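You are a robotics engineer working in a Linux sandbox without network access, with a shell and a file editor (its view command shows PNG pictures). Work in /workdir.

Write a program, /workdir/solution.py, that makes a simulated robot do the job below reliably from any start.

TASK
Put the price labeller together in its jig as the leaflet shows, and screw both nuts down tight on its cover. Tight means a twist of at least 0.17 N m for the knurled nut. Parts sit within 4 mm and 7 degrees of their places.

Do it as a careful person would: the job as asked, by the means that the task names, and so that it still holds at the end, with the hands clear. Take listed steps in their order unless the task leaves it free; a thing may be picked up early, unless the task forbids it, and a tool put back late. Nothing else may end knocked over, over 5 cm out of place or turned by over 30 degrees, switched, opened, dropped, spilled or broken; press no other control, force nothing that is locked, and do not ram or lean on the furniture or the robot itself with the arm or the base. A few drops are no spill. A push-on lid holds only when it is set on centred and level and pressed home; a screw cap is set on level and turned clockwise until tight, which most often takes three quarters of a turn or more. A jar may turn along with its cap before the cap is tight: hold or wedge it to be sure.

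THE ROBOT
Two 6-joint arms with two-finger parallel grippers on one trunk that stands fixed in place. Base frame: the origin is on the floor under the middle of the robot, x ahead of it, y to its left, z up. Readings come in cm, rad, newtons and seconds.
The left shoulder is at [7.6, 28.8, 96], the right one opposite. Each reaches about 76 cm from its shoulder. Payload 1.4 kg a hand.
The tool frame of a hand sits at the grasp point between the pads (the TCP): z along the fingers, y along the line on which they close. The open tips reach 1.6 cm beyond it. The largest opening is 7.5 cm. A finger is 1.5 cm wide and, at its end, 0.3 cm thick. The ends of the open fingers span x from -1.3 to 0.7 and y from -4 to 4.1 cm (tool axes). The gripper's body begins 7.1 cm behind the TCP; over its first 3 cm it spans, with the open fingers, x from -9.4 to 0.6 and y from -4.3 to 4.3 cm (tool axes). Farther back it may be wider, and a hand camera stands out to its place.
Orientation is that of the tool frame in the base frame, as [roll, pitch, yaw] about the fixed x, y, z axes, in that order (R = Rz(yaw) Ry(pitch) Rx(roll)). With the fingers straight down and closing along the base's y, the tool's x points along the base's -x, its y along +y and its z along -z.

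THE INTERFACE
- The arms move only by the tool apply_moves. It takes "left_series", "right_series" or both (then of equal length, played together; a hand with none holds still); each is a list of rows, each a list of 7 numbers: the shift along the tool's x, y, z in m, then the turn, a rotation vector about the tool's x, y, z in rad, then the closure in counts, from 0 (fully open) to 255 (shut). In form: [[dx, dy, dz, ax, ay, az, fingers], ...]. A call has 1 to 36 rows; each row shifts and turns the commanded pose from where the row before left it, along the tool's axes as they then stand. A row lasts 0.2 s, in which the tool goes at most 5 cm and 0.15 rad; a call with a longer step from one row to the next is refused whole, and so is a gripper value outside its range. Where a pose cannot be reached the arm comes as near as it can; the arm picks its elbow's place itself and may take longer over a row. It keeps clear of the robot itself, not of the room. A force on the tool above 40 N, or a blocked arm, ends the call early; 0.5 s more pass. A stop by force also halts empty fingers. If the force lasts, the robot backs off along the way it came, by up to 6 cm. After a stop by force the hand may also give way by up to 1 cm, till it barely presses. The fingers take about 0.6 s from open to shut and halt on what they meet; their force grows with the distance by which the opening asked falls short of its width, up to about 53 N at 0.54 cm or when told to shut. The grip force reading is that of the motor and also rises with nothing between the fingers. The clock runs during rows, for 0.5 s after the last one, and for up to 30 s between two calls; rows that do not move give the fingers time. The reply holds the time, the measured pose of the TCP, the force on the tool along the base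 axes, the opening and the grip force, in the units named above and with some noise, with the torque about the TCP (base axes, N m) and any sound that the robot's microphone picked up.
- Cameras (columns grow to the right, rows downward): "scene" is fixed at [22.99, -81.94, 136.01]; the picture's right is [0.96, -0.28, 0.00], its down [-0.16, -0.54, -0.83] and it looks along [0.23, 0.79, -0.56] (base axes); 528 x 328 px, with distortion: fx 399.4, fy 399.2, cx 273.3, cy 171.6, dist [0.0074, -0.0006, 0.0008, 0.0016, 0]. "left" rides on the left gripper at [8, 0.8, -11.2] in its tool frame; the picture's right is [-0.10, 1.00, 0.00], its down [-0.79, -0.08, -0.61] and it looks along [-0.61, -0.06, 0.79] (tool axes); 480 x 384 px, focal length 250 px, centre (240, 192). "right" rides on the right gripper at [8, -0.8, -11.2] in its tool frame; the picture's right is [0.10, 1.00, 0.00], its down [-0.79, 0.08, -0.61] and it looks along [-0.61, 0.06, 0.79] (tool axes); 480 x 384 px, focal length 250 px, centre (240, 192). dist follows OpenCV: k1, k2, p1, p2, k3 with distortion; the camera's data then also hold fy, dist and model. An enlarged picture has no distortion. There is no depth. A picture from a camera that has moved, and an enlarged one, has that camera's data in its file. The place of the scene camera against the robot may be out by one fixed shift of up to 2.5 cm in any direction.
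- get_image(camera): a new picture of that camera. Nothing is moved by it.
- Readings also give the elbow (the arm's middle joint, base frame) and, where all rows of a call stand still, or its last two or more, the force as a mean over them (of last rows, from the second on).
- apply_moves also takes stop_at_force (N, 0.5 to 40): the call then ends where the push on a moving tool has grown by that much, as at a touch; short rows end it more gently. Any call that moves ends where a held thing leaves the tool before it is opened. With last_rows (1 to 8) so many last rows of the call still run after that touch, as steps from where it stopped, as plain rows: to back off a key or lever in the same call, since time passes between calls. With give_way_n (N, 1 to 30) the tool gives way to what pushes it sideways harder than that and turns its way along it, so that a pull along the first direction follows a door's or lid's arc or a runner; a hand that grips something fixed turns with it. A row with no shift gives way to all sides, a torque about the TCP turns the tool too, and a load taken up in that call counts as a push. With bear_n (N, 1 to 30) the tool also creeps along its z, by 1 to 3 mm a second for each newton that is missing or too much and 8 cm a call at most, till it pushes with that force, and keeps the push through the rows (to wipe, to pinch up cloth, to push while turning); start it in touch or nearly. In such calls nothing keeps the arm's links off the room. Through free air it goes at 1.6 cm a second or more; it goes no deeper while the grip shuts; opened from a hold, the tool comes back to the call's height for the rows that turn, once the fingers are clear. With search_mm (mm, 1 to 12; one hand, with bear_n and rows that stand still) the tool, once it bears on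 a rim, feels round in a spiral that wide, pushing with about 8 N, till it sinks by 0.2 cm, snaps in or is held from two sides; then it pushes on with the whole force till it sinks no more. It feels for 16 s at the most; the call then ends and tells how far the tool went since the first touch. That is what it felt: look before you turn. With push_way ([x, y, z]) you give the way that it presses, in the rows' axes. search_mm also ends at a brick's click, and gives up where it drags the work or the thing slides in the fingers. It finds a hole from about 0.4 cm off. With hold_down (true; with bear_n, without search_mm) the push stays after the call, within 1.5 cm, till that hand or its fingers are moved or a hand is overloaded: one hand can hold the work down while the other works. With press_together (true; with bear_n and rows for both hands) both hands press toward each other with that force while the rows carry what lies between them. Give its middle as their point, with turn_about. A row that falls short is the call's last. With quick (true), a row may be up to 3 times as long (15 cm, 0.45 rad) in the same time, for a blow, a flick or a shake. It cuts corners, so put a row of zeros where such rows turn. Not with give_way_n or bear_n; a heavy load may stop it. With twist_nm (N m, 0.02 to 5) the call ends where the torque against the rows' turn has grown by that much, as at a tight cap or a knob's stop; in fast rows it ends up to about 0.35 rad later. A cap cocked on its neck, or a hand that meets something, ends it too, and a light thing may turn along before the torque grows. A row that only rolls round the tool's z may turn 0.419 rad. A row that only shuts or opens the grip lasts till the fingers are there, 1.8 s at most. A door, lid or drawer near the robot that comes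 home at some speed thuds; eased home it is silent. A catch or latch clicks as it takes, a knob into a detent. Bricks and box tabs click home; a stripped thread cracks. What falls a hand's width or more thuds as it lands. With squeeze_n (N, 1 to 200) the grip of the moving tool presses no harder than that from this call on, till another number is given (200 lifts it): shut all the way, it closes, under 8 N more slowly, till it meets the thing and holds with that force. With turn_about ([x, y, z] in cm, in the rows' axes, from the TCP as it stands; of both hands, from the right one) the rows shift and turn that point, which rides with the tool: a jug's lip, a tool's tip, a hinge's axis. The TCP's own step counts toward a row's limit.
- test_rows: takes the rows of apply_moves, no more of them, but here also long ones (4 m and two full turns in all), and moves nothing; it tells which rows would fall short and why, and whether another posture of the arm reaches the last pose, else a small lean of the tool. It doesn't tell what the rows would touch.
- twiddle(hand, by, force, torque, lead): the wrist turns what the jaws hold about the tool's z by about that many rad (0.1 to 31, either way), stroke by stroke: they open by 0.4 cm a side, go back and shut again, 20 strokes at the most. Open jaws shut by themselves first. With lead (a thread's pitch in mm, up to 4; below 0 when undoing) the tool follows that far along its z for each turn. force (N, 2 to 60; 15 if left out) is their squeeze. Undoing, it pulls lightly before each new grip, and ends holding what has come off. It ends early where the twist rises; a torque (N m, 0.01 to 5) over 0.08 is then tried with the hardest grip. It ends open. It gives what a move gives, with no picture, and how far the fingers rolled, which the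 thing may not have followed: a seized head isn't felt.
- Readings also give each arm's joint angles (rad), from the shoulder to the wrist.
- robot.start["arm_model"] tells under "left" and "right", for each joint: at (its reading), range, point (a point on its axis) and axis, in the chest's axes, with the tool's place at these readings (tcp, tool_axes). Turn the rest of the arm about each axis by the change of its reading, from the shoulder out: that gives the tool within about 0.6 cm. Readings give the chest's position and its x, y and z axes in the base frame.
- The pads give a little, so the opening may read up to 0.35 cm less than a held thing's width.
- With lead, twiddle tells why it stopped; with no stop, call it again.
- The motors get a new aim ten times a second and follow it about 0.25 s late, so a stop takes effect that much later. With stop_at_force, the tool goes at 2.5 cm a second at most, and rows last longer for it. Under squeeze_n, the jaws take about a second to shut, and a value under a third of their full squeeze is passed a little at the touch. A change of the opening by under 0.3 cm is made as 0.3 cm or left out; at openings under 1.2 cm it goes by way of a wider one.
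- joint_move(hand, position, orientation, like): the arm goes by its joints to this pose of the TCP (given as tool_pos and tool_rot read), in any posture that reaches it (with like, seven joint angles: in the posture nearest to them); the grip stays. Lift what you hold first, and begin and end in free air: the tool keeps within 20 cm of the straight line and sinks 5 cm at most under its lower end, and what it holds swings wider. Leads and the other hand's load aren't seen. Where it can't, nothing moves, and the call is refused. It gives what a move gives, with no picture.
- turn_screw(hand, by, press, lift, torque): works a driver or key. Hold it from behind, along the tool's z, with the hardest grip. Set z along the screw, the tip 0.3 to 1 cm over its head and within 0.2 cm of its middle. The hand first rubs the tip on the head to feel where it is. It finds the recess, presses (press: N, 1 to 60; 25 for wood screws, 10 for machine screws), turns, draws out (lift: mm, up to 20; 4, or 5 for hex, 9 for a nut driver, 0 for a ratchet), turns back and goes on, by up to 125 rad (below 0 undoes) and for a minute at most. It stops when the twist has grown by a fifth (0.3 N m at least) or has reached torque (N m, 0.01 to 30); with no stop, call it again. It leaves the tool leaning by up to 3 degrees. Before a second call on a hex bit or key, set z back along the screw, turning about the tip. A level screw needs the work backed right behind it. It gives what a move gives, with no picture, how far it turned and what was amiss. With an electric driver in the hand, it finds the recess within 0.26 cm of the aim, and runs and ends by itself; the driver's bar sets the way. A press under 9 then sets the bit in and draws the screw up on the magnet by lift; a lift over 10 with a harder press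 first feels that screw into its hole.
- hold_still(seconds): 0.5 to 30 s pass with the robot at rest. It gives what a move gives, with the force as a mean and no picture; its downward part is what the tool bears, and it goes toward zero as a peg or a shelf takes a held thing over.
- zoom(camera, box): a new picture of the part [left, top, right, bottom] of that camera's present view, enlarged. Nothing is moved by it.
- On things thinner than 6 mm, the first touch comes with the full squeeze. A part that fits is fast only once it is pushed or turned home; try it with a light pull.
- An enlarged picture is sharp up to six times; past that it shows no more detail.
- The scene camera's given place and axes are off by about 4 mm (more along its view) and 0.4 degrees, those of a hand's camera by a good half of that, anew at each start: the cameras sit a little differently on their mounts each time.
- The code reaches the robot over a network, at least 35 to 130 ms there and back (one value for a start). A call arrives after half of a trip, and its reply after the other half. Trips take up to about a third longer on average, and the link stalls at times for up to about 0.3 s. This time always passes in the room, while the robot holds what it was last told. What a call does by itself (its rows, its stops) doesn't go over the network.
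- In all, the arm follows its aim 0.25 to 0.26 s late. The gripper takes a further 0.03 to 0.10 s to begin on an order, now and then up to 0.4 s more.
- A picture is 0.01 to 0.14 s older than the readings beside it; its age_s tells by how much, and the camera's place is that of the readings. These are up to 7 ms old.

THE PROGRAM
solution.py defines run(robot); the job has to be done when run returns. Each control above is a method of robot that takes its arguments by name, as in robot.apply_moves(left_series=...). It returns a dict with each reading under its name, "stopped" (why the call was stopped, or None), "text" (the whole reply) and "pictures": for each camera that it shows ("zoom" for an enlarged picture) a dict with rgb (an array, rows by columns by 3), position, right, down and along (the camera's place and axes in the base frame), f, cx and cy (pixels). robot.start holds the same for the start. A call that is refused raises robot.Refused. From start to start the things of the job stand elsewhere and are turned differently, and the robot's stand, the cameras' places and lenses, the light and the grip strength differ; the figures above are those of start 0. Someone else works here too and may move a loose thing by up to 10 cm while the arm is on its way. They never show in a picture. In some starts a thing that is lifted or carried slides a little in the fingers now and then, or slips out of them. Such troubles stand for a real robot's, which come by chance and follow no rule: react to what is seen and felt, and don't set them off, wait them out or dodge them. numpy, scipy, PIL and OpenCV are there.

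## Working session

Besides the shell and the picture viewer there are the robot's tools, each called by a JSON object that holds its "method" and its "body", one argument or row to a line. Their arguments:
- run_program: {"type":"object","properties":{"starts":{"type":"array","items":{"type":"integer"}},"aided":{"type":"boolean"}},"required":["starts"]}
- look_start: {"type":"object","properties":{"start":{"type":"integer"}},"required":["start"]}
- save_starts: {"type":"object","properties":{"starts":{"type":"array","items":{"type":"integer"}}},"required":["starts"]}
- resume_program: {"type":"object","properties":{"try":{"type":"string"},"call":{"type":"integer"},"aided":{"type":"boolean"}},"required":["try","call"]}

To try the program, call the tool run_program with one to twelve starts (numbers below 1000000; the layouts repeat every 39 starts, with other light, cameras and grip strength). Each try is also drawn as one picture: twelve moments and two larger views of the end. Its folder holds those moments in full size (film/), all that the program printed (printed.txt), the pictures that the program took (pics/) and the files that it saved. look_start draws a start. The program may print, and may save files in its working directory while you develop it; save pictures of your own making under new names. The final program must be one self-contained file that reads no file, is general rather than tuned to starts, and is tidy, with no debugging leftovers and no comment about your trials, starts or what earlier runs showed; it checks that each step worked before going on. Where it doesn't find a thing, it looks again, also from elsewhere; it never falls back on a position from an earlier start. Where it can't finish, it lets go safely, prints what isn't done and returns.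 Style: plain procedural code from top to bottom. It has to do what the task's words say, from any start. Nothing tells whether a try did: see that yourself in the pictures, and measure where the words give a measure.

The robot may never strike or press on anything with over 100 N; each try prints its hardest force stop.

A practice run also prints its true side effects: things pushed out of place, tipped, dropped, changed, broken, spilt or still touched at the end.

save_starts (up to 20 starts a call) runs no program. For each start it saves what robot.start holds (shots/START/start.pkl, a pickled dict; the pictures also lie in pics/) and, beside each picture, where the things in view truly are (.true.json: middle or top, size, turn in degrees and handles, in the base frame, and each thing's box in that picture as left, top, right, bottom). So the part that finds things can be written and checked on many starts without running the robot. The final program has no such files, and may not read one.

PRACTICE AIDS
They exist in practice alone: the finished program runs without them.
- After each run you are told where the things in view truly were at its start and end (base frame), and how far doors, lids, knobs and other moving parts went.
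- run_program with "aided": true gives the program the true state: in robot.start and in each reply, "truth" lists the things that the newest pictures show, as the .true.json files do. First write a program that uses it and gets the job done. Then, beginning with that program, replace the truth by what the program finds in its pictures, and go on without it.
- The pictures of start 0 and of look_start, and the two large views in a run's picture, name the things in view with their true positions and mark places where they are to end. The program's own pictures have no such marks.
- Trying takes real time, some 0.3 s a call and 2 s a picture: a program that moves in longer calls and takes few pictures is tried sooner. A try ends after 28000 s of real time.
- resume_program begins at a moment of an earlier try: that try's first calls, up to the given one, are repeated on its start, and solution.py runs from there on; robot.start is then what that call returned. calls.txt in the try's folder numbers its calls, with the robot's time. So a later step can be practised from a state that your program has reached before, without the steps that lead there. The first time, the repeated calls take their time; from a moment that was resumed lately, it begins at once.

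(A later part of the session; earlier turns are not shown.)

```bash
cd /workdir; cat src/c_room.py src/d_arm.py src/e_jig.py
```

```text
# ---------------------------------------------------------------- keeping clear of things

def new_thing(kind, shape, pose, berth=0.0):
    """Something in the room; the hands keep the berth from it on top of their usual clearance."""
    return put({"kind": kind, "shape": shape, "berth": berth}, pose)


def put(thing, pose):
    points = carry(pose, thing["shape"]["points"])
    thing.update(pose=pose, points=points, solids=placed(thing["shape"]["solids"], pose),
                 low=points.min(0) - thing["berth"] - 1, high=points.max(0) + thing["berth"] + 1)
    return thing


def others(things, *left_out):
    return [thing for thing in things if not any(thing is one for one in left_out)]


def room(things, shape, pose):
    """How far the shape at this pose stays from the table and the things, up to 1 cm."""
    points = carry(pose, shape["points"])
    low, high = points.min(0), points.max(0)
    gap = min(1.0, low[2] - TABLE)
    for thing in things:
        if gap > 0 and np.all(thing["low"] < high) and np.all(thing["high"] > low):
            near = points[np.all((points > thing["low"]) & (points < thing["high"]), 1)]
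            theirs = carry(inverse(pose), thing["points"][thing["points"][:, 2] > low[2] - 1])
            gap = min(gap, min(clearance(near, thing["solids"]), clearance(theirs, shape["solids"])) - thing["berth"])
    return gap


def support(things, point):
    """The height of the table or board at this point."""
    for thing in things:
        if thing["kind"] == "board" and np.all(np.abs(carry(inverse(thing["pose"]), point)[:2]) < (15, 10)):
            return TABLE + 0.8
    return TABLE

# ---------------------------------------------------------------- the arms

SHOULDER, UPPER_ARM, FOREARM, WRIST_DROP = 2.0, 26.4, (24.5, 6.0), 7.4
WRIST_TO_TCP = np.array([4.4, 0.0, 16.63])
FINGERS_DOWN = np.diag([-1.0, 1.0, -1.0])
FRICTION = np.array([0.0025, 0.006, 0.006, 0.005, 0.004, 0.004])

# Errors of the readings: joint zeros (6), sag (4), place of the arm (3), its lean (2), camera on its mount (6).
USUAL_ERRORS = np.r_[np.zeros(6), 0.01, 0.004, 0.016, 0.008, np.zeros(11)]
ERROR_SPREAD = np.r_[[0.012] * 3, [0.06] * 3, [0.006] * 4, [1.2] * 3, [0.008] * 2, [0.2] * 3, [0.004] * 3]


def hand_turn(yaw, pitch):
    """Fingers closing level, seen from the camera's side toward the yaw, leaning away from it by the pitch."""
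    return turn((0, 0, yaw)) @ turn((0, -pitch, 0)) @ FINGERS_DOWN


def chain(arm, angles):
    """Tool pose for the angles swing, shoulder, elbow, wrist, side and roll."""
    swing, shoulder, elbow, wrist, side, roll = angles
    fore = shoulder + elbow - np.pi / 2
    hand = fore + wrist - np.pi / 2
    out = (SHOULDER + UPPER_ARM * np.sin(shoulder) + FOREARM[0] * np.cos(fore) + FOREARM[1] * np.sin(fore)
           - WRIST_DROP * np.sin(hand))
    high = (UPPER_ARM * np.cos(shoulder) - FOREARM[0] * np.sin(fore) + FOREARM[1] * np.cos(fore)
            - WRIST_DROP * np.cos(hand))
    rotation = turn((0, 0, swing)) @ turn((0, hand, 0)) @ turn((side, 0, 0)) @ turn((0, 0, roll)) @ FINGERS_DOWN
    return frame(arm["base"] + (out * np.cos(swing), out * np.sin(swing), high) + rotation @ WRIST_TO_TCP, rotation)


def unchain(arm, pose):
    """Angles for a tool pose; the elbow's is negative where the arm is too short."""
    x, y, z = pose[:3, 3] - pose[:3, :3] @ WRIST_TO_TCP - arm["base"]
    swing = np.arctan2(y, x)
    rest = turn((0, 0, -swing)) @ pose[:3, :3] @ FINGERS_DOWN
    hand, side, roll = np.arctan2(rest[0, 2], rest[2, 2]), -np.arcsin(rest[1, 2]), np.arctan2(rest[1, 0], rest[1, 1])
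    out, high = np.hypot(x, y) - SHOULDER + WRIST_DROP * np.sin(hand), z + WRIST_DROP * np.cos(hand)
    fore = np.hypot(*FOREARM)
    cosine = (out ** 2 + high ** 2 - UPPER_ARM ** 2 - fore ** 2) / (2 * UPPER_ARM * fore)
    bend = np.arccos(np.clip(cosine, -1, 1))
    shoulder = np.arctan2(out, high) - np.arctan2(fore * np.sin(bend), UPPER_ARM + fore * np.cos(bend))
    elbow = bend + np.arctan2(FOREARM[1], FOREARM[0])
    return np.array([swing, shoulder, elbow if cosine < 1 else -cosine, hand + np.pi - shoulder - elbow, side, roll])


def joint_errors(errors, angles):
    _, shoulder, elbow, wrist, side, _ = angles
    fore = np.sin(shoulder + elbow)
    sag = np.array([(np.sin(shoulder) + fore) / 2, fore, np.sin(shoulder + elbow + wrist), -np.sin(side)])
    return errors[:6] + np.r_[0, errors[6:10] * sag, 0]


def stand(arm, errors):
    return nudged(np.eye(4), np.r_[errors[10:15], 0], arm["base"])


def true_tool(arm, angles, errors):
    return stand(arm, errors) @ chain(arm, angles + joint_errors(errors, angles)) @ frame(arm["pads"])


def true_mount(arm, errors):
    return frame(errors[15:18] - arm["pads"], turn(errors[18:21])) @ arm["mount"]


def angles_for(arm, pose):
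    """The readings at which the tool truly has this pose."""
    angles = unchain(arm, arm["unstand"] @ pose @ frame(-arm["pads"]))
    return angles - joint_errors(arm["errors"], angles)


def slack(arm, angles):
    """How far the nearest joint is from where the arm stops being usable."""
    return min(np.min(angles - arm["low"]), np.min(arm["high"] - angles))


def reachable(arm, pose, spare=0.0):
    camera = carry(pose, arm["mount"][:3, 3]) - arm["base"]
    wrist = carry(pose, -WRIST_TO_TCP) - arm["base"]
    return (min(np.hypot(*camera[:2]) + 3, np.hypot(*wrist[:2])) > 14
            and slack(arm, angles_for(arm, pose)) > spare)


def tool(arm):
    return true_tool(arm, arm["angles"], arm["errors"])


def camera_pose(picture):
    return frame(picture["position"], squared_up(np.c_[picture["right"], picture["down"], picture["along"]]))


def read_pose(reply, name):
    return frame(reply[name + "_tool_pos"], Rotation.from_euler("xyz", reply[name + "_tool_rot"]).as_matrix())


def new_arm(robot, name, things):
    model = robot.start["arm_model"][name]
    limits = np.array(model["range"])
    picture = robot.start["pictures"][name]
    arm = {
        "robot": robot, "things": things, "name": name, "side": 1 if name == "left" else -1,
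        "base": np.r_[model["point"][0][:2], model["point"][1][2]] + robot.start["chest position"],
        "low": np.array([-1.6, limits[1, 0], 0.45, limits[4, 0], -1.3, limits[6, 0] + 0.05]),
        "high": np.array([1.6, limits[1, 1], limits[3, 1] - 0.1, limits[4, 1] - 0.03, 1.3, limits[6, 1] - 0.05]),
        "mount": inverse(read_pose(robot.start, name)) @ camera_pose(picture),
        "focal": picture["f"], "centre": np.array([picture["cx"], picture["cy"]], float),
        "errors": USUAL_ERRORS.copy(), "unstand": np.eye(4), "pads": np.zeros(3), "sightings": [],
        "sense": np.ones(6), "trail": np.zeros(6), "approaches": 0, "in_step": False, "parked": False,
        "closure": 0, "load": None, "held": None,
    }
    take_readings(arm, robot.start)
    arm["command"], arm["goal"] = arm["angles"].copy(), tool(arm)
    return arm


def take_readings(arm, reply):
    name = arm["name"]
    arm["angles"] = unchain(arm, read_pose(reply, name))
    arm["width"] = reply[name + "_width"]
    arm["force"] = np.array(reply[name + "_contact_force"], float)
    arm["torque"] = np.array(reply[name + "_wrist_torque"], float)


def calibrate(arm, jig, anchored):
    """Fit the errors of the readings to the camera poses that the case gave away. Gives the jig's pose."""
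    def residuals(values):
        errors, place = USUAL_ERRORS + values[3:] * ERROR_SPREAD, jig @ flat(*values[:2], 0, values[2])
        mount = true_mount(arm, errors)
        misses = np.array([difference(true_tool(arm, angles, errors) @ mount, place @ camera)
                           for angles, camera in arm["sightings"]]) / np.repeat([0.07, 0.002], 3)
        misses /= (1 + np.mean(misses ** 2, 1, keepdims=True) / 9) ** 0.25
        return np.r_[misses.ravel(), values[3:], values[:3] * (1e5 if anchored else 0.1)]

    values = least_squares(residuals, np.r_[0, 0, 0, (arm["errors"] - USUAL_ERRORS) / ERROR_SPREAD], max_nfev=15).x
    arm["errors"] = USUAL_ERRORS + values[3:] * ERROR_SPREAD
    arm["unstand"] = inverse(stand(arm, arm["errors"]))
    return jig if anchored else jig @ flat(*values[:2], 0, values[2])


def play(arm, path, rest=1, **options):
    """Command the joints through a path of angles, one row each. Tells why the call was stopped, if it was."""
    rows, pose = [], chain(arm, arm["command"])
    for angles in path:
        step = inverse(pose) @ chain(arm, angles)
        pose = pose @ step
        rows.append([*map(float, step[:3, 3] / 100), *map(float, turn_vector(step[:3, :3])), arm["closure"]])
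    rows += [[0.0] * 6 + [arm["closure"]]] * rest
    for first in range(0, len(rows), 36):
        reply = arm["robot"].apply_moves(**{arm["name"] + "_series": rows[first:first + 36]}, **options)
        take_readings(arm, reply)
        if reply["stopped"]:
            arm.update(command=arm["angles"].copy(), goal=tool(arm), in_step=False)
            return reply["stopped"]
    if len(path):
        arm["command"] = np.array(path[-1])
    return None


def resume_command(arm):
    """In free air, give the arm a command that is known, after a stop has changed it."""
    pose = chain(arm, arm["angles"])
    swing, shoulder, elbow, wrist, side, roll = arm["angles"]
    like = [-arm["side"] * swing, shoulder, 0, elbow, wrist, np.pi / 2 + arm["side"] * side, arm["side"] * roll]
    command = arm["angles"].copy()
    try:
        take_readings(arm, arm["robot"].joint_move(
            hand=arm["name"], position=pose[:3, 3].tolist(), like=[float(angle) for angle in like],
            orientation=Rotation.from_matrix(pose[:3, :3]).as_euler("xyz").tolist()))
    except arm["robot"].Refused:
        return
    arm["command"], arm["in_step"] = command, True


def paced(arm, corners, speed):
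    """Rows along a path of angles, at up to this many cm a row, easing in and out."""
    poses = [chain(arm, angles) for angles in corners]
    steps = np.array([difference(after, before) for before, after in zip(poses, poses[1:])])
    cost = np.maximum(np.linalg.norm(steps[:, :3], axis=1) / speed,
                      np.linalg.norm(steps[:, 3:], axis=1) / min(0.13, 0.06 * speed))
    done = np.r_[0, np.cumsum(cost + 1e-6)]
    if done[-1] < 1:
        return [corners[-1]]
    pace = np.r_[0.5, np.ones(int(np.ceil(done[-1])) - 1), 0.7, 0.3]
    marks = np.cumsum(pace) / pace.sum() * done[-1]
    return list(np.array([np.interp(marks, done, joint) for joint in np.transpose(corners)]).T)


def between(start, end, share):
    step = difference(end, start) * share
    return frame(start[:3, 3] + step[:3], turn(step[3:]) @ start[:3, :3])


def line(arm, start, goal):
    """Readings along the straight way between two poses."""
    count = 1 + int(np.linalg.norm(difference(goal, start) * np.repeat([1, 15], 3)))
    path = np.array([angles_for(arm, between(start, goal, share)) for share in np.arange(1, count + 1) / count])
    path[:, 2] = np.maximum(path[:, 2], 0.3)
    return path


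def move(arm, goal, speed=1.5, via=(), **options):
    """Go straight on to the pose, with each joint commanded beyond it by as much as it trails."""
    corners, last, marks = [], angles_for(arm, arm["goal"]), [arm["goal"], *via, goal]
    for angles in np.vstack([line(arm, *leg) for leg in zip(marks, marks[1:])]):
        arm["sense"] = np.where(np.abs(angles - last) > 0.001, np.sign(angles - last), arm["sense"])
        lead = arm["sense"] * FRICTION + arm["trail"]
        corners += [angles + lead] if corners else [last + lead, angles + lead]
        last = angles
    arm["goal"] = goal
    return play(arm, corners[:1] + paced(arm, corners, speed), **options)


def approach(arm, goal):
    """Come down on the pose so that every joint slides a known way, and learn how far each trails its command."""
    end, above = angles_for(arm, goal), shifted(goal, 0.6 * UP)
    back = angles_for(arm, above) - end
    arm["sense"] = np.where(np.abs(back) > 0.0005, -np.sign(back), arm["sense"])
    turning = end - arm["sense"] * (np.maximum(np.abs(back), 0.6 * FRICTION) + FRICTION) + arm["trail"]
    command = end + arm["sense"] * FRICTION + arm["trail"]
    path = paced(arm, [arm["command"], *(line(arm, arm["goal"], above)[:-1] + arm["trail"]), turning], 2.0)
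    arm["goal"] = goal
    stopped = play(arm, path + [turning + share * (command - turning) for share in (0, 0.5, 0.85, 1)])
    if not stopped:
        arm["approaches"] += 1
        arm["trail"] = arm["trail"] + np.clip(end - arm["angles"], -0.03, 0.03) / min(arm["approaches"] + 0.15, 3)
    return stopped


def settle(arm, goal, within, tries):
    """Come down on the pose until the readings agree with it."""
    for _ in range(tries):
        if approach(arm, goal):
            return False
        if np.linalg.norm(tool(arm)[:3, 3] - goal[:3, 3]) < within:
            return True
    return False


def room_for_hand(arm, pose):
    """The clearance of the hand and of what it holds."""
    things = others(arm["things"], arm["load"])
    gap = room(things, hand_shape(round(arm["width"], 1)), pose)
    return gap if arm["load"] is None else min(gap, room(things, arm["load"]["shape"], pose @ arm["held"]))


def arc(arm, start, end, inward, upward):
    """A path by the joints that sinks no lower than its ends, bent inward and upward by so much."""
    heights, path = (chain(arm, start)[2, 3], chain(arm, end)[2, 3]), []
    for share in np.linspace(0, 1, 25):
        angles, bend = start + share * (end - start), min(1.0, 4 * share, 4 - 4 * share)
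        pose = chain(arm, angles)
        shift = (max(0.0, np.interp(share, (0, 1), heights) - pose[2, 3]) + bend * upward) * UP
        bent = unchain(arm, shifted(pose, shift - bend * inward * np.array([np.cos(angles[0]), np.sin(angles[0]), 0])))
        path.append(bent if slack(arm, bent) > 0 else angles)
    return path


def swing(arm, goal):
    """Go to the pose by the joints, round what stands in the way."""
    if not arm["in_step"]:
        resume_command(arm)
    best = (-np.inf, None)
    for bend in ((0, 0), (2, 2), (6, 0), (6, 5), (-4, 2), (12, 3), (0, 8), (-6, 8), (12, 12)):
        path = arc(arm, arm["command"], angles_for(arm, goal), *bend)
        gaps = [room_for_hand(arm, true_tool(arm, angles, arm["errors"])) for angles in path]
        best = max(best, (min(gaps[1:-1]), path), key=lambda entry: entry[0])
        if best[0] >= min(0.8, gaps[0], gaps[-1]):
            break
    arm.update(goal=goal, trail=np.zeros(6), approaches=0)
    return play(arm, paced(arm, best[1], 4.0 if arm["load"] is None else 2.5))


def set_fingers(arm, opening, squeeze=200):
    arm["closure"] = int(np.clip(round(255 * (1 - opening / 7.5)), 0, 255))
    return play(arm, [], rest=3, squeeze_n=squeeze)


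# ---------------------------------------------------------------- pictures

def eye_of(arm, pose=None):
    """The whole field of the hand's camera, now or at a tool pose."""
    pose = tool(arm) if pose is None else pose
    return {"pose": pose @ true_mount(arm, arm["errors"]), "f": arm["focal"], "centre": arm["centre"]}


def look(arm, at=None, margin=8):
    """A picture from the hand's camera, enlarged to the given points if there are any."""
    view, size = eye_of(arm), 2 * arm["centre"]
    if at is None:
        picture = arm["robot"].get_image(camera=arm["name"])["pictures"][arm["name"]]
    else:
        pixels = np.clip(project(view, at), 0, size)
        part = size * np.clip(np.max((np.ptp(pixels, axis=0) + 2 * margin) / size), 1 / 6, 1)
        corner = np.clip((pixels.min(0) + pixels.max(0) - part) / 2, 0, size - part)
        box = [int(round(value)) for value in (*corner, *(corner + part))]
        picture = arm["robot"].zoom(camera=arm["name"], box=box)["pictures"]["zoom"]
    rgb = np.ascontiguousarray(picture["rgb"])
    view.update(rgb=rgb, smooth=cv2.GaussianBlur(rgb.astype(np.float32), (0, 0), 0.7), f=picture["f"],
                centre=np.array([picture["cx"], picture["cy"]], float),
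                blockers=placed(hand_shape(round(arm["width"], 1))["solids"][:-1], tool(arm)))
    v, u = np.mgrid[4:rgb.shape[0]:8, 4:rgb.shape[1]:8]
    rays = np.c_[(np.c_[u.ravel(), v.ravel()] - view["centre"]) / view["f"], np.ones(u.size)]
    covered = hidden(carry(view["pose"], 25 * rays), view["pose"][:3, 3], view["blockers"], grow=0.25)
    view["free"] = cv2.resize((~covered).reshape(u.shape).astype(np.float32), rgb.shape[1::-1])
    return view


# ---------------------------------------------------------------- finding the jig, and learning the arms' errors from it

def top_view(view, corner, size, height, per_cm):
    """The picture as seen from above on a level plane (rows along x), and which of it the camera sees."""
    x, y = np.meshgrid(*(start + (np.arange(int(span * per_cm)) + 0.5) / per_cm for start, span in zip(corner, size)),
                       indexing="ij")
    points = np.dstack([x, y, 0 * x + height])
    pixels = project(view, points)
    return sample(view["smooth"], pixels), in_picture(view, pixels, 1) & (sample(view["free"], pixels) > 0.99)


def is_orange(rgb):
    red, green, blue = np.moveaxis(rgb, -1, 0)
    return (red > 50) & (green < 0.68 * red) & (blue < 0.5 * red)


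def filled(corners, pose, half, per_cm):
    """A square mask, half cm each way, of an outline at a pose."""
    mask = np.zeros((2 * int(half * per_cm) + 1,) * 2, np.float32)
    points = (corners @ pose[:2, :2].T + pose[:2, 3]) * per_cm + int(half * per_cm)
    return cv2.fillPoly(mask, [np.rint(points[:, ::-1] * 16).astype(np.int32)], 1, shift=4)


def guess_jig(view):
    """Where the picture shows the case's orange outline on a dark plate."""
    corner, per_cm = np.array([10.0, -55.0]), 2
    rgb, seen = top_view(view, corner, (90, 110), TABLE + 2, per_cm)
    orange = (is_orange(rgb) & seen).astype(np.float32)
    dark = ((rgb.max(2) < 0.7 * np.median(rgb.max(2)[seen])) & seen).astype(np.float32) * (1 - orange)
    best = (0, None)
    for yaw in np.radians(np.arange(-180, 180, 8)):
        case = filled(OUTLINE, flat(0, 0, 0, yaw), 16, per_cm)
        plate = filled(rectangle(-7, 7, -14, 14), flat(0, 0, 0, yaw), 16, per_cm) - case
        match = (cv2.filter2D(orange, -1, case / case.sum()) * cv2.filter2D(dark, -1, plate / plate.sum()))
        at = np.unravel_index(match.argmax(), match.shape)
        best = max(best, (match[at], flat(*(corner + (np.array(at) + 0.5) / per_cm), TABLE, yaw)), key=lambda b: b[0])
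    return best[1] if best[0] > 0.15 else None


def pose_facing(arm, target, yaw, pitch, distance, ahead=0.28):
    """The tool pose that has the target at this distance from the camera, in the free part of the picture."""
    rotation = hand_turn(yaw, pitch)
    seen = arm["mount"][:3, 3] * (1, 0, 1) + distance * np.array([-np.sin(ahead), 0, np.cos(ahead)])
    return frame(target - rotation @ seen, rotation)


def bearing(arm, point):
    return np.arctan2(point[1] - arm["base"][1], point[0] - arm["base"][0])


def viewpoint(arm, target, distance, aside=0.0, pitch=0.0):
    """The reachable pose that comes nearest to facing the target in this way."""
    options = [(abs(more) + 0.6 * abs(less * aside) + abs(np.log(farther)), more, less, farther)
               for more in np.arange(0, 0.95, 0.07) for less in (0, 0.25, 0.5, 0.75, 1) for farther in (1, 1.15, 1.35, 0.87)]
    for _, more, less, farther in sorted(options):
        pose = pose_facing(arm, target, bearing(arm, target) + aside * (1 - less), pitch + more, distance * farther)
        if pose[2, 3] > TABLE + 8 and reachable(arm, pose, 0.08) and room_for_hand(arm, pose) > 0.9:
            return pose
    return None


def case_corners(jig):
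    return carry(jig, [(x, y, z) for x, y in OUTLINE for z in (1, 5)])


def sight_case(arm, jig, doubt, shape=CASE):
    """Where the case is by this arm's reckoning, from a new picture. Doubt is the camera's error in rad."""
    view = look(arm, case_corners(jig), 8 + 250 * doubt)
    eye = view["pose"][:3, 3]
    distance = np.linalg.norm(eye - jig[:3, 3])
    for share in (1, 0.4, 2):
        spread = share * doubt * np.repeat([12, 1], 3)
        pose, score, _ = fit_shape(shape, jig, [view], spread, 1.5 * share * doubt * distance, eye)
        pose, score, count = fit_shape(shape, pose, [view], np.repeat([0.4, 0.02], 3), 0.4)
        if score > 0.62 and count > 200:
            arm["sightings"].append((arm["angles"].copy(), inverse(pose) @ view["pose"]))
            return pose
    return None


def park(arm):
    swing(arm, frame(arm["base"] + (19, 13 * arm["side"], 4), hand_turn(0.5 * arm["side"], 0.1)))
    arm["parked"] = True


def find_jig(arm):
    """Look over the table until the case shows."""
    for x, y, aside in ((48, 0, 0.5), (48, -12, 0.0), (48, 12, 0.7), (58, 0, 0.3), (38, 0, 0.3)):
        swing(arm, viewpoint(arm, np.array([x, y * -arm["side"], TABLE]), 40, aside * arm["side"]))
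        view = look(arm)
        guess = guess_jig(view)
        if guess is not None:
            pose = fit_shape(CASE, guess, [view], [1.5, 1.5, 1.5, 0.06, 0.06, 0.06], 2.0)[0]
            pose = sight_case(arm, pose, 0.02)
            if pose is not None:
                return flat(*pose[:2, 3], TABLE, heading(pose))
    return None


def learn_errors(arm, jig, anchored):
    """Look at the case from all round. Gives the jig's pose, or None if too few of the looks fitted."""
    jig = calibrate(arm, jig, anchored)
    middle = carry(jig, (0, 0, 2))
    for distance, aside, pitch in ((32, 0.4, 0.1), (30, -0.3, 0), (27, -1.2, 0), (25, -1.7, -0.1), (36, -0.8, 0.5),
                                   (34, 0, 0.8), (34, 0.7, 0.55), (25, 1.5, 0), (24, 0.6, -0.1), (26, 0.1, 0.45)):
        pose = viewpoint(arm, middle, distance, aside * arm["side"], pitch)
        if pose is not None and not swing(arm, pose):
            if sight_case(arm, jig, 0.05 / len(arm["sightings"]) ** 0.8) is not None:
                jig = calibrate(arm, jig, anchored)
    return jig if len(arm["sightings"]) > 5 else None


def sight_fingers(arm):
    """Set the tool's frame on the fingertips as the camera sees them."""
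    shape = fingertips_shape(arm["width"])
    view = dict(look(arm, carry(tool(arm), shape["points"])), blockers=[])
    pose, score, _ = fit_shape(shape, tool(arm), [view], [0.12, 0.12, 0.12, 1e-4, 1e-4, 1e-4], 0.3)
    if score > 0.6:
        arm["pads"] += (inverse(tool(arm)) @ pose)[:3, 3]
```

```bash
cd /workdir; cat src/f_find.py
```

```text
# ---------------------------------------------------------------- recognising the parts

def ramp(value, low, high):
    return np.clip((value - low) / (high - low), 0, 1)


def coils(view, point):
    """How much each pixel looks like the close turns of the spring, if these are as far away as the point."""
    per_cm = view["f"] / np.linalg.norm(point - view["pose"][:3, 3])
    light = np.log(view["smooth"].mean(2) + 25)
    brush = cv2.getStructuringElement(cv2.MORPH_ELLIPSE, (2 * int(0.19 * per_cm) + 3,) * 2)
    stripes = cv2.morphologyEx(light, cv2.MORPH_CLOSE, brush) - cv2.morphologyEx(light, cv2.MORPH_OPEN, brush)
    stripes = cv2.morphologyEx(cv2.morphologyEx(stripes, cv2.MORPH_OPEN, brush), cv2.MORPH_CLOSE, brush)
    return cv2.GaussianBlur(ramp(stripes, 0.08, 0.3), (0, 0), 0.03 * per_cm)


def colours(view, point):
    """How much each pixel looks like each colour, against the picture's own greys."""
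    if "colours" not in view:
        red, green, blue = np.moveaxis(np.log(view["smooth"] + 4), 2, 0)
        warm, cool, light = red - green, blue - green, np.log(view["smooth"].mean(2) + 4)
        free = view["free"] >= min(0.99, view["free"].max())
        greys = (np.abs(warm) < 0.35) & (np.abs(cool) < 0.35) & free
        light = light - np.median(light[free])
        if greys.sum() > 500:
            warm, cool = warm - np.median(warm[greys]), cool - np.median(cool[greys])
        neutral = ramp(np.maximum(np.abs(warm), np.abs(cool)), 0.35, 0.22)
        coil = coils(view, point)
        view["colours"] = {
            "blue": ramp(cool - warm, 0.35, 0.6) * ramp(warm, -0.05, -0.2),
            "purple": ramp(cool, 0.25, 0.45) * ramp(warm, 0.05, 0.2),
            "yellow": ramp(cool, -0.4, -0.6) * ramp(warm, 0.55, 0.42),
            "orange": ramp(warm, 0.3, 0.45) * ramp(cool, -0.2, -0.4),
            "brown": ramp(warm - cool, 0.1, 0.3), "pale": neutral * ramp(light, -0.15, 0.1),
            "dark": neutral * ramp(light, -0.3, -0.6), "grey": neutral * ramp(light, 0.05, -0.25),
            "coil": coil * neutral, "plain": 1 - coil}
    return view["colours"]


def plan_layers(view, middle, half, per_cm):
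    """Edges (by direction) and colours as seen from above, at a few heights over the table."""
    layers = []
    for height in TABLE + 0.4 + 0.8 * np.arange(4):
        steps = (np.arange(2 * int(half * per_cm) + 1) - int(half * per_cm)) / per_cm
        x, y = np.meshgrid(middle[0] + steps, middle[1] + steps, indexing="ij")
        pixels = project(view, np.dstack([x, y, 0 * x + height]))
        soft = cv2.GaussianBlur(view["smooth"], (0, 0), 0.3 * view["f"] / per_cm / (view["pose"][2, 3] - TABLE))
        seen = (in_picture(view, pixels, 3) & (sample(view["free"], pixels) > 0.99)).astype(np.float32)
        rgb = sample(soft, pixels)
        down, across = np.gradient(rgb, axis=(0, 1))
        change = np.array([np.linalg.norm(np.cos(angle) * down + np.sin(angle) * across, axis=2)
                           for angle in np.arange(8) * np.pi / 8], np.float32)
        change = np.maximum(change - 0.7 * np.roll(change, 4, axis=0), 0)
        edges = ndimage.grey_dilation(change / (change + 0.035 * rgb.max(2) + 1.5), size=(1, 2, 2)) * 0.6 \
            + 0.4 * change / (change + 0.035 * rgb.max(2) + 1.5)
        maps = {**dict(enumerate(edges)), **{name: sample(image, pixels) for name, image in colours(view, middle).items()}}
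        layers.append({"height": height, "maps": {key: (image - 0.2) * seen + 0.2 for key, image in maps.items()}})
    return layers


def gathered(layers, eye, middle, points, keys, per_cm, reach):
    """The mean of the named maps at the points, for every shift of up to so many pixels."""
    total, size = 0.0, len(layers[0]["maps"][0])
    for point, key in zip(points, keys):
        layer = layers[int(np.clip(round((point[2] - layers[0]["height"]) / 0.8), 0, len(layers) - 1))]
        on_layer = point + (point - eye) * (layer["height"] - point[2]) / (point[2] - eye[2])
        row, column = np.clip(np.rint((on_layer - middle)[:2] * per_cm).astype(int) + size // 2 - reach,
                              0, size - 2 * reach - 1)
        total = total + layer["maps"][key][row:row + 2 * reach + 1, column:column + 2 * reach + 1]
    return total / len(points)


def match(layers, view, shape, poses, middle, half, per_cm):
    """For each pose, the level shift that fits the picture best: (score, shifted pose), the best first."""
    eye, reach, found = view["pose"][:3, 3], int(half * per_cm), []
    for pose in poses:
        score = np.ones((2 * reach + 1,) * 2, np.float32)
        for name, points in shape["paint"].items():
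            score *= gathered(layers, eye, middle, carry(pose, points), [name] * len(points), per_cm, reach) ** 0.7
        if score.max() < 0.4:
            continue
        if "rod" not in shape:
            own_eye = carry(inverse(pose), eye)
            points, tangents = outline(shape, own_eye)
            some = np.flatnonzero(~hidden(points, own_eye, shape["solids"]))
            some = some[np.linspace(0, len(some) - 1, min(len(some), 60)).astype(int)]
            points = carry(pose, points[some])
            normals = np.cross(points - eye, tangents[some] @ pose[:3, :3].T)
            keys = np.rint(np.arctan2(normals[:, 1], normals[:, 0]) * 8 / np.pi).astype(int) % 8
            score *= gathered(layers, eye, middle, points, keys, per_cm, reach) / 0.7
        row, column = np.unravel_index(score.argmax(), score.shape)
        found.append((score.max(), shifted(pose, np.array([row - reach, column - reach, 0]) / per_cm)))
    return sorted(found, key=lambda entry: -entry[0])


def middle_of(kind, pose):
    points = SHAPES[kind]["points"]
    return carry(pose, (points.min(0) + points.max(0)) / 2)


def size_of(kind):
    return np.linalg.norm(np.ptp(SHAPES[kind]["points"], axis=0)[:2]) / 2


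def resting_poses(kind, middle):
    """The ways in which the part may lie on this point."""
    ways = {"print head": [((0, 0, 0), 24)] + [(way, 12) for way in ((1.57, 0, 0), (-1.57, 0, 0), (0, 1.57, 0),
                                                                     (0, -1.57, 0), (0, 2.93, 0))],
            "lever": [((0, angle, 0), 72) for angle in (0, np.pi, 1.57, -1.57)],
            "cover": [((0, 0, 0), 120)], "spring": [((0, 0, 0), 24), ((0.3, 0, 0), 24)],
            "nut": [((0, 0, 0), 1), ((0.7, 0, 0), 8), ((1.57, 0, 0), 12)]}
    poses = []
    for way, count in ways.get(kind, [((0, 0, 0), 1), ((1.57, 0, 0), 12)]):
        for yaw in np.arange(count) * 2 * np.pi / count:
            pose = flat(0, 0, 0, yaw) @ frame(rotation=turn(way))
            lowest = carry(pose, SHAPES[kind]["points"])[:, 2].min()
            poses.append(shifted(pose, np.r_[(middle - middle_of(kind, pose))[:2], middle[2] - lowest]))
    return poses


def guesses(view, kinds, middle, half, per_cm=5):
    """Rough poses of parts of these kinds within so far of the point: (score, kind, pose)."""
    layers = plan_layers(view, middle, half + max(map(size_of, kinds)) + 2, per_cm)
    return [(score, kind, pose) for kind in kinds
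            for score, pose in match(layers, view, SHAPES[kind], resting_poses(kind, middle), middle, half, per_cm)]


def fit_part(kind, pose, views, spread, reach, blockers=(), axes=np.eye(3), pivot=None):
    """The part's pose in the views, and how well its edges bear it out."""
    shape, middle = SHAPES[kind], middle_of(kind, pose)
    if "rod" in shape:
        views = [dict(view, smooth=np.dstack([colours(view, middle)["coil"] * 150] * 3)) for view in views]
    pose, score, count = fit_shape(shape, pose, views, spread, reach, middle if pivot is None else pivot, blockers, axes)
    return pose, score * (count > 12)


def coloured(kind, pose, views, blockers):
    """How well the colours in the views bear out the part at this pose."""
    score = 1.0
    for name, points in SHAPES[kind]["paint"].items():
        points, shares = carry(pose, points), []
        for view in views:
            pixels = project(view, points)
            shown = in_picture(view, pixels) & ~hidden(points, view["pose"][:3, 3], view["blockers"] + list(blockers), 0.1)
            shares += list(sample(colours(view, middle_of(kind, pose))[name], pixels[None])[0][shown])
        score *= min(1.0, 2 * np.mean(shares)) if shares else 1.0
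    return score


def wire_edges(eye):
    """The contour of the spring's wire that the eye sees, with weights: the end turns count more, and one more turn
    at either end counts against."""
    radius, wire, eye = 0.52, 0.08, eye - 0.6 * UP
    angle = np.linspace(-15 * np.pi, 15 * np.pi, 255)
    rise = COIL_PITCH / (2 * np.pi)
    middles = np.c_[radius * np.cos(angle), rise * angle, -radius * np.sin(angle)]
    tangents = unit(np.c_[-radius * np.sin(angle), rise + 0 * angle, -radius * np.cos(angle)])
    sides = np.cross(tangents, unit(eye - middles))
    points = np.vstack([middles + wire * unit(sides), middles - wire * unit(sides)])
    weights = np.tile(np.array([1, 2.5, 0, -2.5])[np.searchsorted((11, 13, 13.2), np.abs(angle) / np.pi)], 2)
    steps = np.arange(-2.4, 2.4, 0.04)
    x, y, z = np.moveaxis(points[:, None] + unit(eye - points)[:, None] * steps[:, None], 2, 0)
    off, out = wrapped(y - rise * np.arctan2(-z, x), COIL_PITCH), np.hypot(x, z) - radius
    within = np.abs(y - off) < 6.5 * COIL_PITCH
    covered = np.where(weights < 0, (within & (out < wire + 0.05)).any(1),
                       (within & (np.hypot(out, off) < 0.85 * wire) & (steps > 0.1)).any(1))
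    keep = ~covered & np.tile(np.linalg.norm(sides, axis=1) > 0.5, 2)
    return points[keep] + 0.6 * UP, np.tile(tangents, (2, 1))[keep], weights[keep]


def edge_maps(view, per_cm):
    """How strong the picture's edges are, across each of twelve directions."""
    soft = cv2.GaussianBlur(view["smooth"], (0, 0), max(0.3, 0.018 * per_cm))
    down, across = np.gradient(soft, axis=(0, 1))
    change = np.array([np.linalg.norm(np.cos(angle) * across + np.sin(angle) * down, axis=2)
                       for angle in np.arange(12) * np.pi / 12], np.float32) * max(2, 0.06 * per_cm)
    return np.maximum(change - 0.5 * np.roll(change, 6, axis=0), 0) / (change + 0.24 * soft.max(2) + 8)


def wire_terms(view, pose, pivot, blockers):
    """Pixels, directions and weights of the wire's contour, and how steps of the pose move the pixels."""
    eye = view["pose"][:3, 3]
    points, tangents, weights = wire_edges(carry(inverse(pose), eye))
    weights = weights * ~hidden(carry(pose, points), eye, view["blockers"] + list(blockers), 0.05)
    pixels, normals, _ = edge_terms(view, pose, points, tangents, pivot)
    moves = np.dstack([project(view, carry(nudged(pose, 0.01 * step, pivot), points)) - pixels for step in np.eye(6)])
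    return (pixels, np.rint(np.arctan2(normals[:, 1], normals[:, 0]) * 12 / np.pi).astype(int) % 12,
            weights / max(60, weights[weights > 0].sum()), moves / 0.01)


def wire_scores(maps, terms, steps):
    pixels, directions, weights, moves = terms
    at = (pixels[..., None] + moves @ steps.T).astype(int)
    return weights @ maps[directions[:, None], at[:, 1].clip(0, maps.shape[1] - 1), at[:, 0].clip(0, maps.shape[2] - 1)]


def fit_coils(pose, view, spread, blockers, axes, pivot):
    """Lay the spring's wire on the picture by a random search, for each way in which it may be rolled."""
    maps = edge_maps(view, view["f"] / np.linalg.norm(pivot - view["pose"][:3, 3]))
    random, scale, starts, found = np.random.default_rng(0), (np.kron(np.eye(2), axes) * spread).T, [], []
    for roll in np.arange(16) * np.pi / 8:
        rolled = pose @ spun("spring", (0, roll, 0))
        steps = random.standard_normal((6000, 6)) * random.choice((0.6, 1, 1.5, 2.5), (6000, 1))
        scores = wire_scores(maps, wire_terms(view, rolled, pivot, blockers), steps @ scale)
        starts += [(scores[k], rolled, steps[k]) for k in np.argsort(-scores)[:3]]
    for _, rolled, first in sorted(starts, key=lambda start: -start[0])[:24]:
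        start = nudged(rolled, first @ scale, pivot)
        terms = wire_terms(view, start, pivot, blockers)
        mean, variance = np.zeros(6), np.diag(np.minimum(1, np.repeat([0.06, 0.03], 3) / spread) ** 2)
        for _ in range(6):
            steps = random.multivariate_normal(mean, variance, 250)
            scores = wire_scores(maps, terms, steps @ scale) - 0.008 * np.log1p((steps + first) ** 2).sum(1)
            best = steps[np.argsort(-scores)[:20]]
            mean, variance = best.mean(0), 1.3 * np.cov(best.T) + 0.03 * variance
        found.append((np.sort(scores)[-10:].mean(), nudged(start, mean @ scale, pivot)))
    score, best = max(found, key=lambda entry: entry[0])
    slant = np.cross(pose[:3, 1], best[:3, 1])
    middle = middle_of("spring", pose)
    return nudged(pose, np.r_[middle_of("spring", best) - middle, slant], middle), min(1.0, 1.7 * score)


def sight_weights(view, point, along=0.1):
    """A view tells far better where a point is across its line of sight than along it."""
    sight = unit(point - view["pose"][:3, 3])
    return np.eye(3) - (1 - along) * np.outer(sight, sight)


def refine_spring(pose, views, blockers):
    """Fit the wire in each view, and meet the lines of sight to both ends. Gives score and pose."""
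    middle = middle_of("spring", pose)
    fits = [fit_coils(pose, view, np.array([0.1, 0.15, 0.15, 0.08, 0.001, 0.04]), blockers,
                      upright("spring", pose)[:3, :3], middle) for view in views]
    weights = [sight_weights(view, middle, 0.05) for view in views]
    ends = [np.linalg.solve(sum(weights), sum(weight @ carry(fit[0], (0, y, 0.6)) for weight, fit in zip(weights, fits)))
            for y in (-2, 2)]
    step = np.r_[(ends[0] + ends[1]) / 2 - middle, np.cross(pose[:3, 1], unit(ends[1] - ends[0]))]
    return np.mean([fit[1] for fit in fits]), upright("spring", nudged(pose, step, middle))


def unlike(kind, pose, other):
    """Distance and angle between two poses of a part, but for what its symmetry hides."""
    distance = np.linalg.norm(middle_of(kind, pose) - middle_of(kind, other))
    if kind in ROUND or kind == "spring":
        axis = 1 if kind == "spring" else 2
        return distance, np.arccos(min(1.0, abs(pose[:3, axis] @ other[:3, axis])))
    return distance, np.linalg.norm(difference(pose, other)[3:])


def spun(kind, vector):
    """A turn of a part about its middle, in its own frame."""
    return nudged(np.eye(4), np.r_[0, 0, 0, vector], middle_of(kind, np.eye(4)))


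def upright(kind, pose):
    """Of the poses that a part's symmetry makes alike, the most upright one. A nut's two faces only look alike."""
    if kind == "spring":
        return pose @ spun(kind, (0, np.arctan2(pose[2, 0], pose[2, 2]), 0))
    if kind in ROUND:
        pose = pose @ spun(kind, (np.pi * (pose[2, 2] < 0 and kind != "nut"), 0, 0))
        return pose @ spun(kind, (0, 0, np.arctan2(pose[2, 1], pose[2, 0])))
    return pose


def identify(kind, rough, views, blockers):
    """The best pose of the part near a rough one in views from two sides. Gives score and pose."""
    foot = np.r_[middle_of(kind, rough)[:2], carry(rough, SHAPES[kind]["points"])[:, 2].min()]
    found = [entry for view in views for entry in guesses(view, [kind], foot, 2.5, 8 if size_of(kind) < 5 else 4)]
    starts = [rough]
    for _, _, pose in sorted(found, key=lambda entry: -entry[0]):
        if len(starts) < 6 and all(np.any(np.array(unlike(kind, pose, other)) > (0.5, 0.28)) for other in starts):
            starts.append(pose)
    tilt = min(0.15, 0.7 / size_of(kind))
    best = max([refine(kind, pose, views, tilt, blockers) for pose in starts], key=lambda entry: entry[0])
    if kind == "lever":
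        along = unit(np.array([0.1, 1, 0]))
        alike = [best[1] @ spun(kind, np.pi * ends * UP) @ spun(kind, roll * along) for ends in (0, 1) for roll in (0, np.pi)]
        best = max([best] + [refine(kind, pose, views, tilt, blockers) for pose in alike], key=lambda entry: entry[0])
    if kind == "nut" and best[1][:3, 2] @ rough[:3, 2] < 0:
        best = best[0], upright(kind, best[1] @ spun(kind, (np.pi, 0, 0)))
    return best


def refine(kind, pose, views, tilt, blockers):
    """Fit a rough pose to views whose places disagree a little, and meet the lines of sight. Gives score and pose."""
    pose, score = fit_part(kind, pose, views, [0.3, 0.3, 0.4, tilt, tilt, tilt], 0.7, blockers)
    for reach in (0.45, 0.2):
        middle, weights, pulls, agreed = middle_of(kind, pose), np.zeros((3, 3)), np.zeros(3), []
        for view in views:
            weight = sight_weights(view, middle)
            single = fit_part(kind, pose, [view], [0.08, 0.2, 0.2, tilt / 8, tilt / 8, tilt / 8], reach, blockers,
                              np.linalg.eigh(weight)[1])[0]
            shift = middle_of(kind, single) - middle
            weights, pulls = weights + weight, pulls + weight @ shift
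            agreed.append(dict(view, pose=shifted(view["pose"], -shift)))
        pose = fit_part(kind, pose, agreed, [0.05, 0.05, 0.05, tilt, tilt, tilt], reach, blockers)[0]
        pose = shifted(pose, np.linalg.solve(weights, pulls))
    if kind == "spring":
        return refine_spring(pose, views, blockers)
    score = np.mean([fit_part(kind, pose, [view], np.repeat([0.2, tilt / 4], 3), 0.4, blockers)[1] for view in views])
    pose = upright(kind, pose)
    return score * coloured(kind, pose, views, blockers) * (1 - 0.04 * lean(pose)), pose


def rested(things, kind, pose):
    """The pose made level and set on the table or board, where it nearly is."""
    axis = np.argmax(np.abs(pose[2, :3]))
    skew = np.cross(pose[:3, axis] * np.sign(pose[2, axis]), UP)
    if np.linalg.norm(skew) < min(0.09, 0.25 / size_of(kind)):
        pose = nudged(pose, np.r_[0, 0, 0, skew], middle_of(kind, pose))
    points = carry(pose, SHAPES[kind]["points"])
    lowest = points[:, 2].min()
    drop = lowest - support(things, points[points[:, 2] < lowest + 0.1].mean(0))
    return shifted(pose, -drop * UP) if abs(drop) < 0.6 else pose


# ---------------------------------------------------------------- looking over the table

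WINDOWS = ((6, 0), (3, 19), (20, 22), (20, 38), (3, 38), (-15, 38), (-15, 19), (-15, 0))


def around(point, half):
    return point + np.array([(x, y, z) for x in (-half, half) for y in (-half, half) for z in (-1, 1)])


def take_turn(scene, arm):
    """Get the other arm out of this one's way."""
    for other in scene["arms"]:
        if other is not arm and not other["parked"]:
            park(other)
    arm["parked"] = False
    return arm


def arm_near(scene, point):
    """The arm on the point's side of the jig, with its fingers shut so that they hide little."""
    arm = take_turn(scene, scene["arms"][int(point[1] < 0.5 * scene["jig"][1, 3])])
    if arm["closure"] < 255:
        set_fingers(arm, 0)
    return arm


def look_from(arm, target, distance, aside, pitch, half=None):
    """A picture of the surroundings of the target, or None if the arm finds no place for it."""
    pose = viewpoint(arm, target, distance, aside, pitch)
    if pose is None or swing(arm, pose):
        return None
    return look(arm, None if half is None else around(target, half))


def find_furniture(scene):
    """Add the leaflet's stand and the two boards to the things."""
    jig = scene["jig"]
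    for aside in (0, 0.4, -0.4):
        view = look_from(arm_near(scene, carry(jig, (14, -20, 0))), carry(jig, (14, 0, 1)), 42, aside, -0.15)
        fits = [fit_shape(LEAFLET, jig @ flat(18, y, 0, yaw), [view], [1.5, 2, 0.1, 0.003, 0.003, 0.07], 3)
                for y in (-4, 0, 4) for yaw in (-0.17, 0, 0.17) if view is not None]
        pose, score, _ = max(fits, key=lambda fit: fit[1], default=(None, 0, 0))
        if score > 0.75:
            put(scene["leaflet"], pose)
            break
    for shape, side in zip(BOARDS[::-1], (-1, 1)):
        middle = carry(jig, (-3, 30 * side, 0))
        for aside in (0, 0.4, -0.4):
            view = look_from(arm_near(scene, middle), middle, 42, aside, -0.15, 22)
            if view is not None:
                poses = [flat(*middle, yaw) for yaw in np.radians(np.arange(-16, 17, 2))]
                pose = match(plan_layers(view, middle, 28, 2), view, shape, poses, middle, 9, 2)[0][1]
                pose, score, _ = fit_shape(shape, pose, [view], [0.5, 0.5, 0.1, 0.004, 0.004, 0.03], 0.8)
                if score > 0.5:
                    scene["things"].append(new_thing("board", shape, flat(*pose[:2, 3], TABLE, heading(pose))))
                    break


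def windows(scene):
    """Middles of patches that cover the table around the jig."""
    middles = [carry(scene["jig"], (x, y * side - 0.1 * side, 0.4)) for side in (1, -1) for x, y in WINDOWS]
    return [np.r_[max(middle[0], 30), middle[1:]] for middle in middles]


def scan(scene, middle, kinds, aside=0.0):
    """Note what looks like a part of these kinds in the patch around this point."""
    arm = arm_near(scene, middle)
    pose = viewpoint(arm, middle, 33, aside, -0.15)
    if pose is None or swing(arm, pose):
        return
    screens = [solid for thing in scene["things"] if thing["berth"] for solid in thing["solids"]]
    for large in (False, True):
        wanted = [kind for kind in kinds if (size_of(kind) > 5) == large]
        if wanted:
            view = look(arm, around(middle, 22 if large else 11))
            scene["guesses"] += [
                guess for guess in guesses(view, wanted, middle, 12, 4 if large else 5)
                if guess[0] > 0.5 and not hidden(middle_of(*guess[1:])[None], view["pose"][:3, 3], screens, 0.3)[0]]


def on_jig(scene, point):
    return np.all(np.abs(carry(inverse(scene["jig"]), point)[:2]) < (7.2, 14.2))


def taken(scene, part, pose):
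    """Whether another part or the jig explains what was seen at this pose."""
    middle = middle_of(part["kind"], pose)
    solids = [solid for other in others(scene["parts"], part) if other["found"] for solid in other["solids"]]
    return (on_jig(scene, middle) and not part["handled"]) or clearance(middle[None], solids) < 0.1


def blockers_of(scene, part):
    """What may hide some of this part."""
    near = [other for other in others(scene["parts"], part) if other["found"]] + [scene["case"]]
    return [solid for thing in near for solid in thing["solids"]]


def sight_jig(scene, arm, more=()):
    """Where the case is by this arm's reckoning in its present posture."""
    shape, parts = CASE, [part for part in scene["parts"] if part["found"]]
    for cover in [part for part in parts if part["kind"] == "cover" and part["done"]]:
        shape, parts = joined(CASE, cover["shape"], inverse(scene["jig"]) @ cover["pose"]), others(parts, cover)
    blockers = [solid for part in parts for solid in part["solids"]] + list(more)
    view = look(arm, case_corners(scene["jig"]))
    pose, score, count = fit_shape(shape, scene["jig"], [view], np.repeat([0.15, 0.004], 3), 0.5, tool(arm)[:3, 3], blockers)
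    return pose if score > 0.5 and count > 60 else scene["jig"]


def examine(scene, part, pose):
    """Look closely from two sides for the part near this pose. Tells whether it is there, and notes how it lies."""
    kind = part["kind"]
    middle, size = middle_of(kind, pose), size_of(kind)
    arm, views = arm_near(scene, middle), []
    for aside, pitch in ((0.7, 0), (-0.7, 0.35)):
        view = look_from(arm, middle, 21 if size < 8 else 32, aside, pitch, size + 1.5)
        if view is not None and on_jig(scene, middle):
            view["pose"] = scene["jig"] @ inverse(sight_jig(scene, arm)) @ view["pose"]
        views += [] if view is None else [view]
    score, pose = identify(kind, pose, views, blockers_of(scene, part)) if views else (0, None)
    if score < 0.6 or taken(scene, part, pose):
        return False
    note(scene, part, pose if on_jig(scene, middle) else rested(scene["things"], kind, pose))
    return True


def note(scene, part, pose):
    """Enter where the part is, or that this is not known."""
    scene["things"][:] = others(scene["things"], part) + ([] if pose is None else [put(part, pose)])
    part["found"] = pose is not None


def confirm(scene, part, least):
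    """Examine the guesses for this part that score at least so much, the best first, until one is borne out."""
    kind = part["kind"]
    for _ in range(4):
        likely = [guess for guess in scene["guesses"]
                  if guess[1] == kind and guess[0] > least and not taken(scene, part, guess[2])]
        if not likely:
            break
        pose = max(likely, key=lambda guess: guess[0])[2]
        scene["guesses"] = [guess for guess in scene["guesses"] if guess[1] != kind or unlike(kind, pose, guess[2])[0] > 2]
        if examine(scene, part, pose):
            return True
    return False


def search(scene, part, near):
    """Find a part that is not where it was, beginning around this point."""
    note(scene, part, None)
    scene["guesses"] = []
    near = np.r_[near[:2], TABLE + 0.4]
    for aside in (0.0, 0.6, -0.6):
        for middle in [near] + sorted(windows(scene), key=lambda middle: np.linalg.norm(middle - near)):
            scan(scene, middle, [part["kind"]], aside)
            if confirm(scene, part, 0.75):
                return True
        if confirm(scene, part, 0.5):
            return True
    return False


def survey(scene):
    """Find the parts, those with telling colours first."""
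    for middle in windows(scene):
        scan(scene, middle, list(SHAPES))
    for part in sorted(scene["parts"], key=lambda part: part["kind"] in ("print head", "lever", "spring")):
        confirm(scene, part, 0.5)
```

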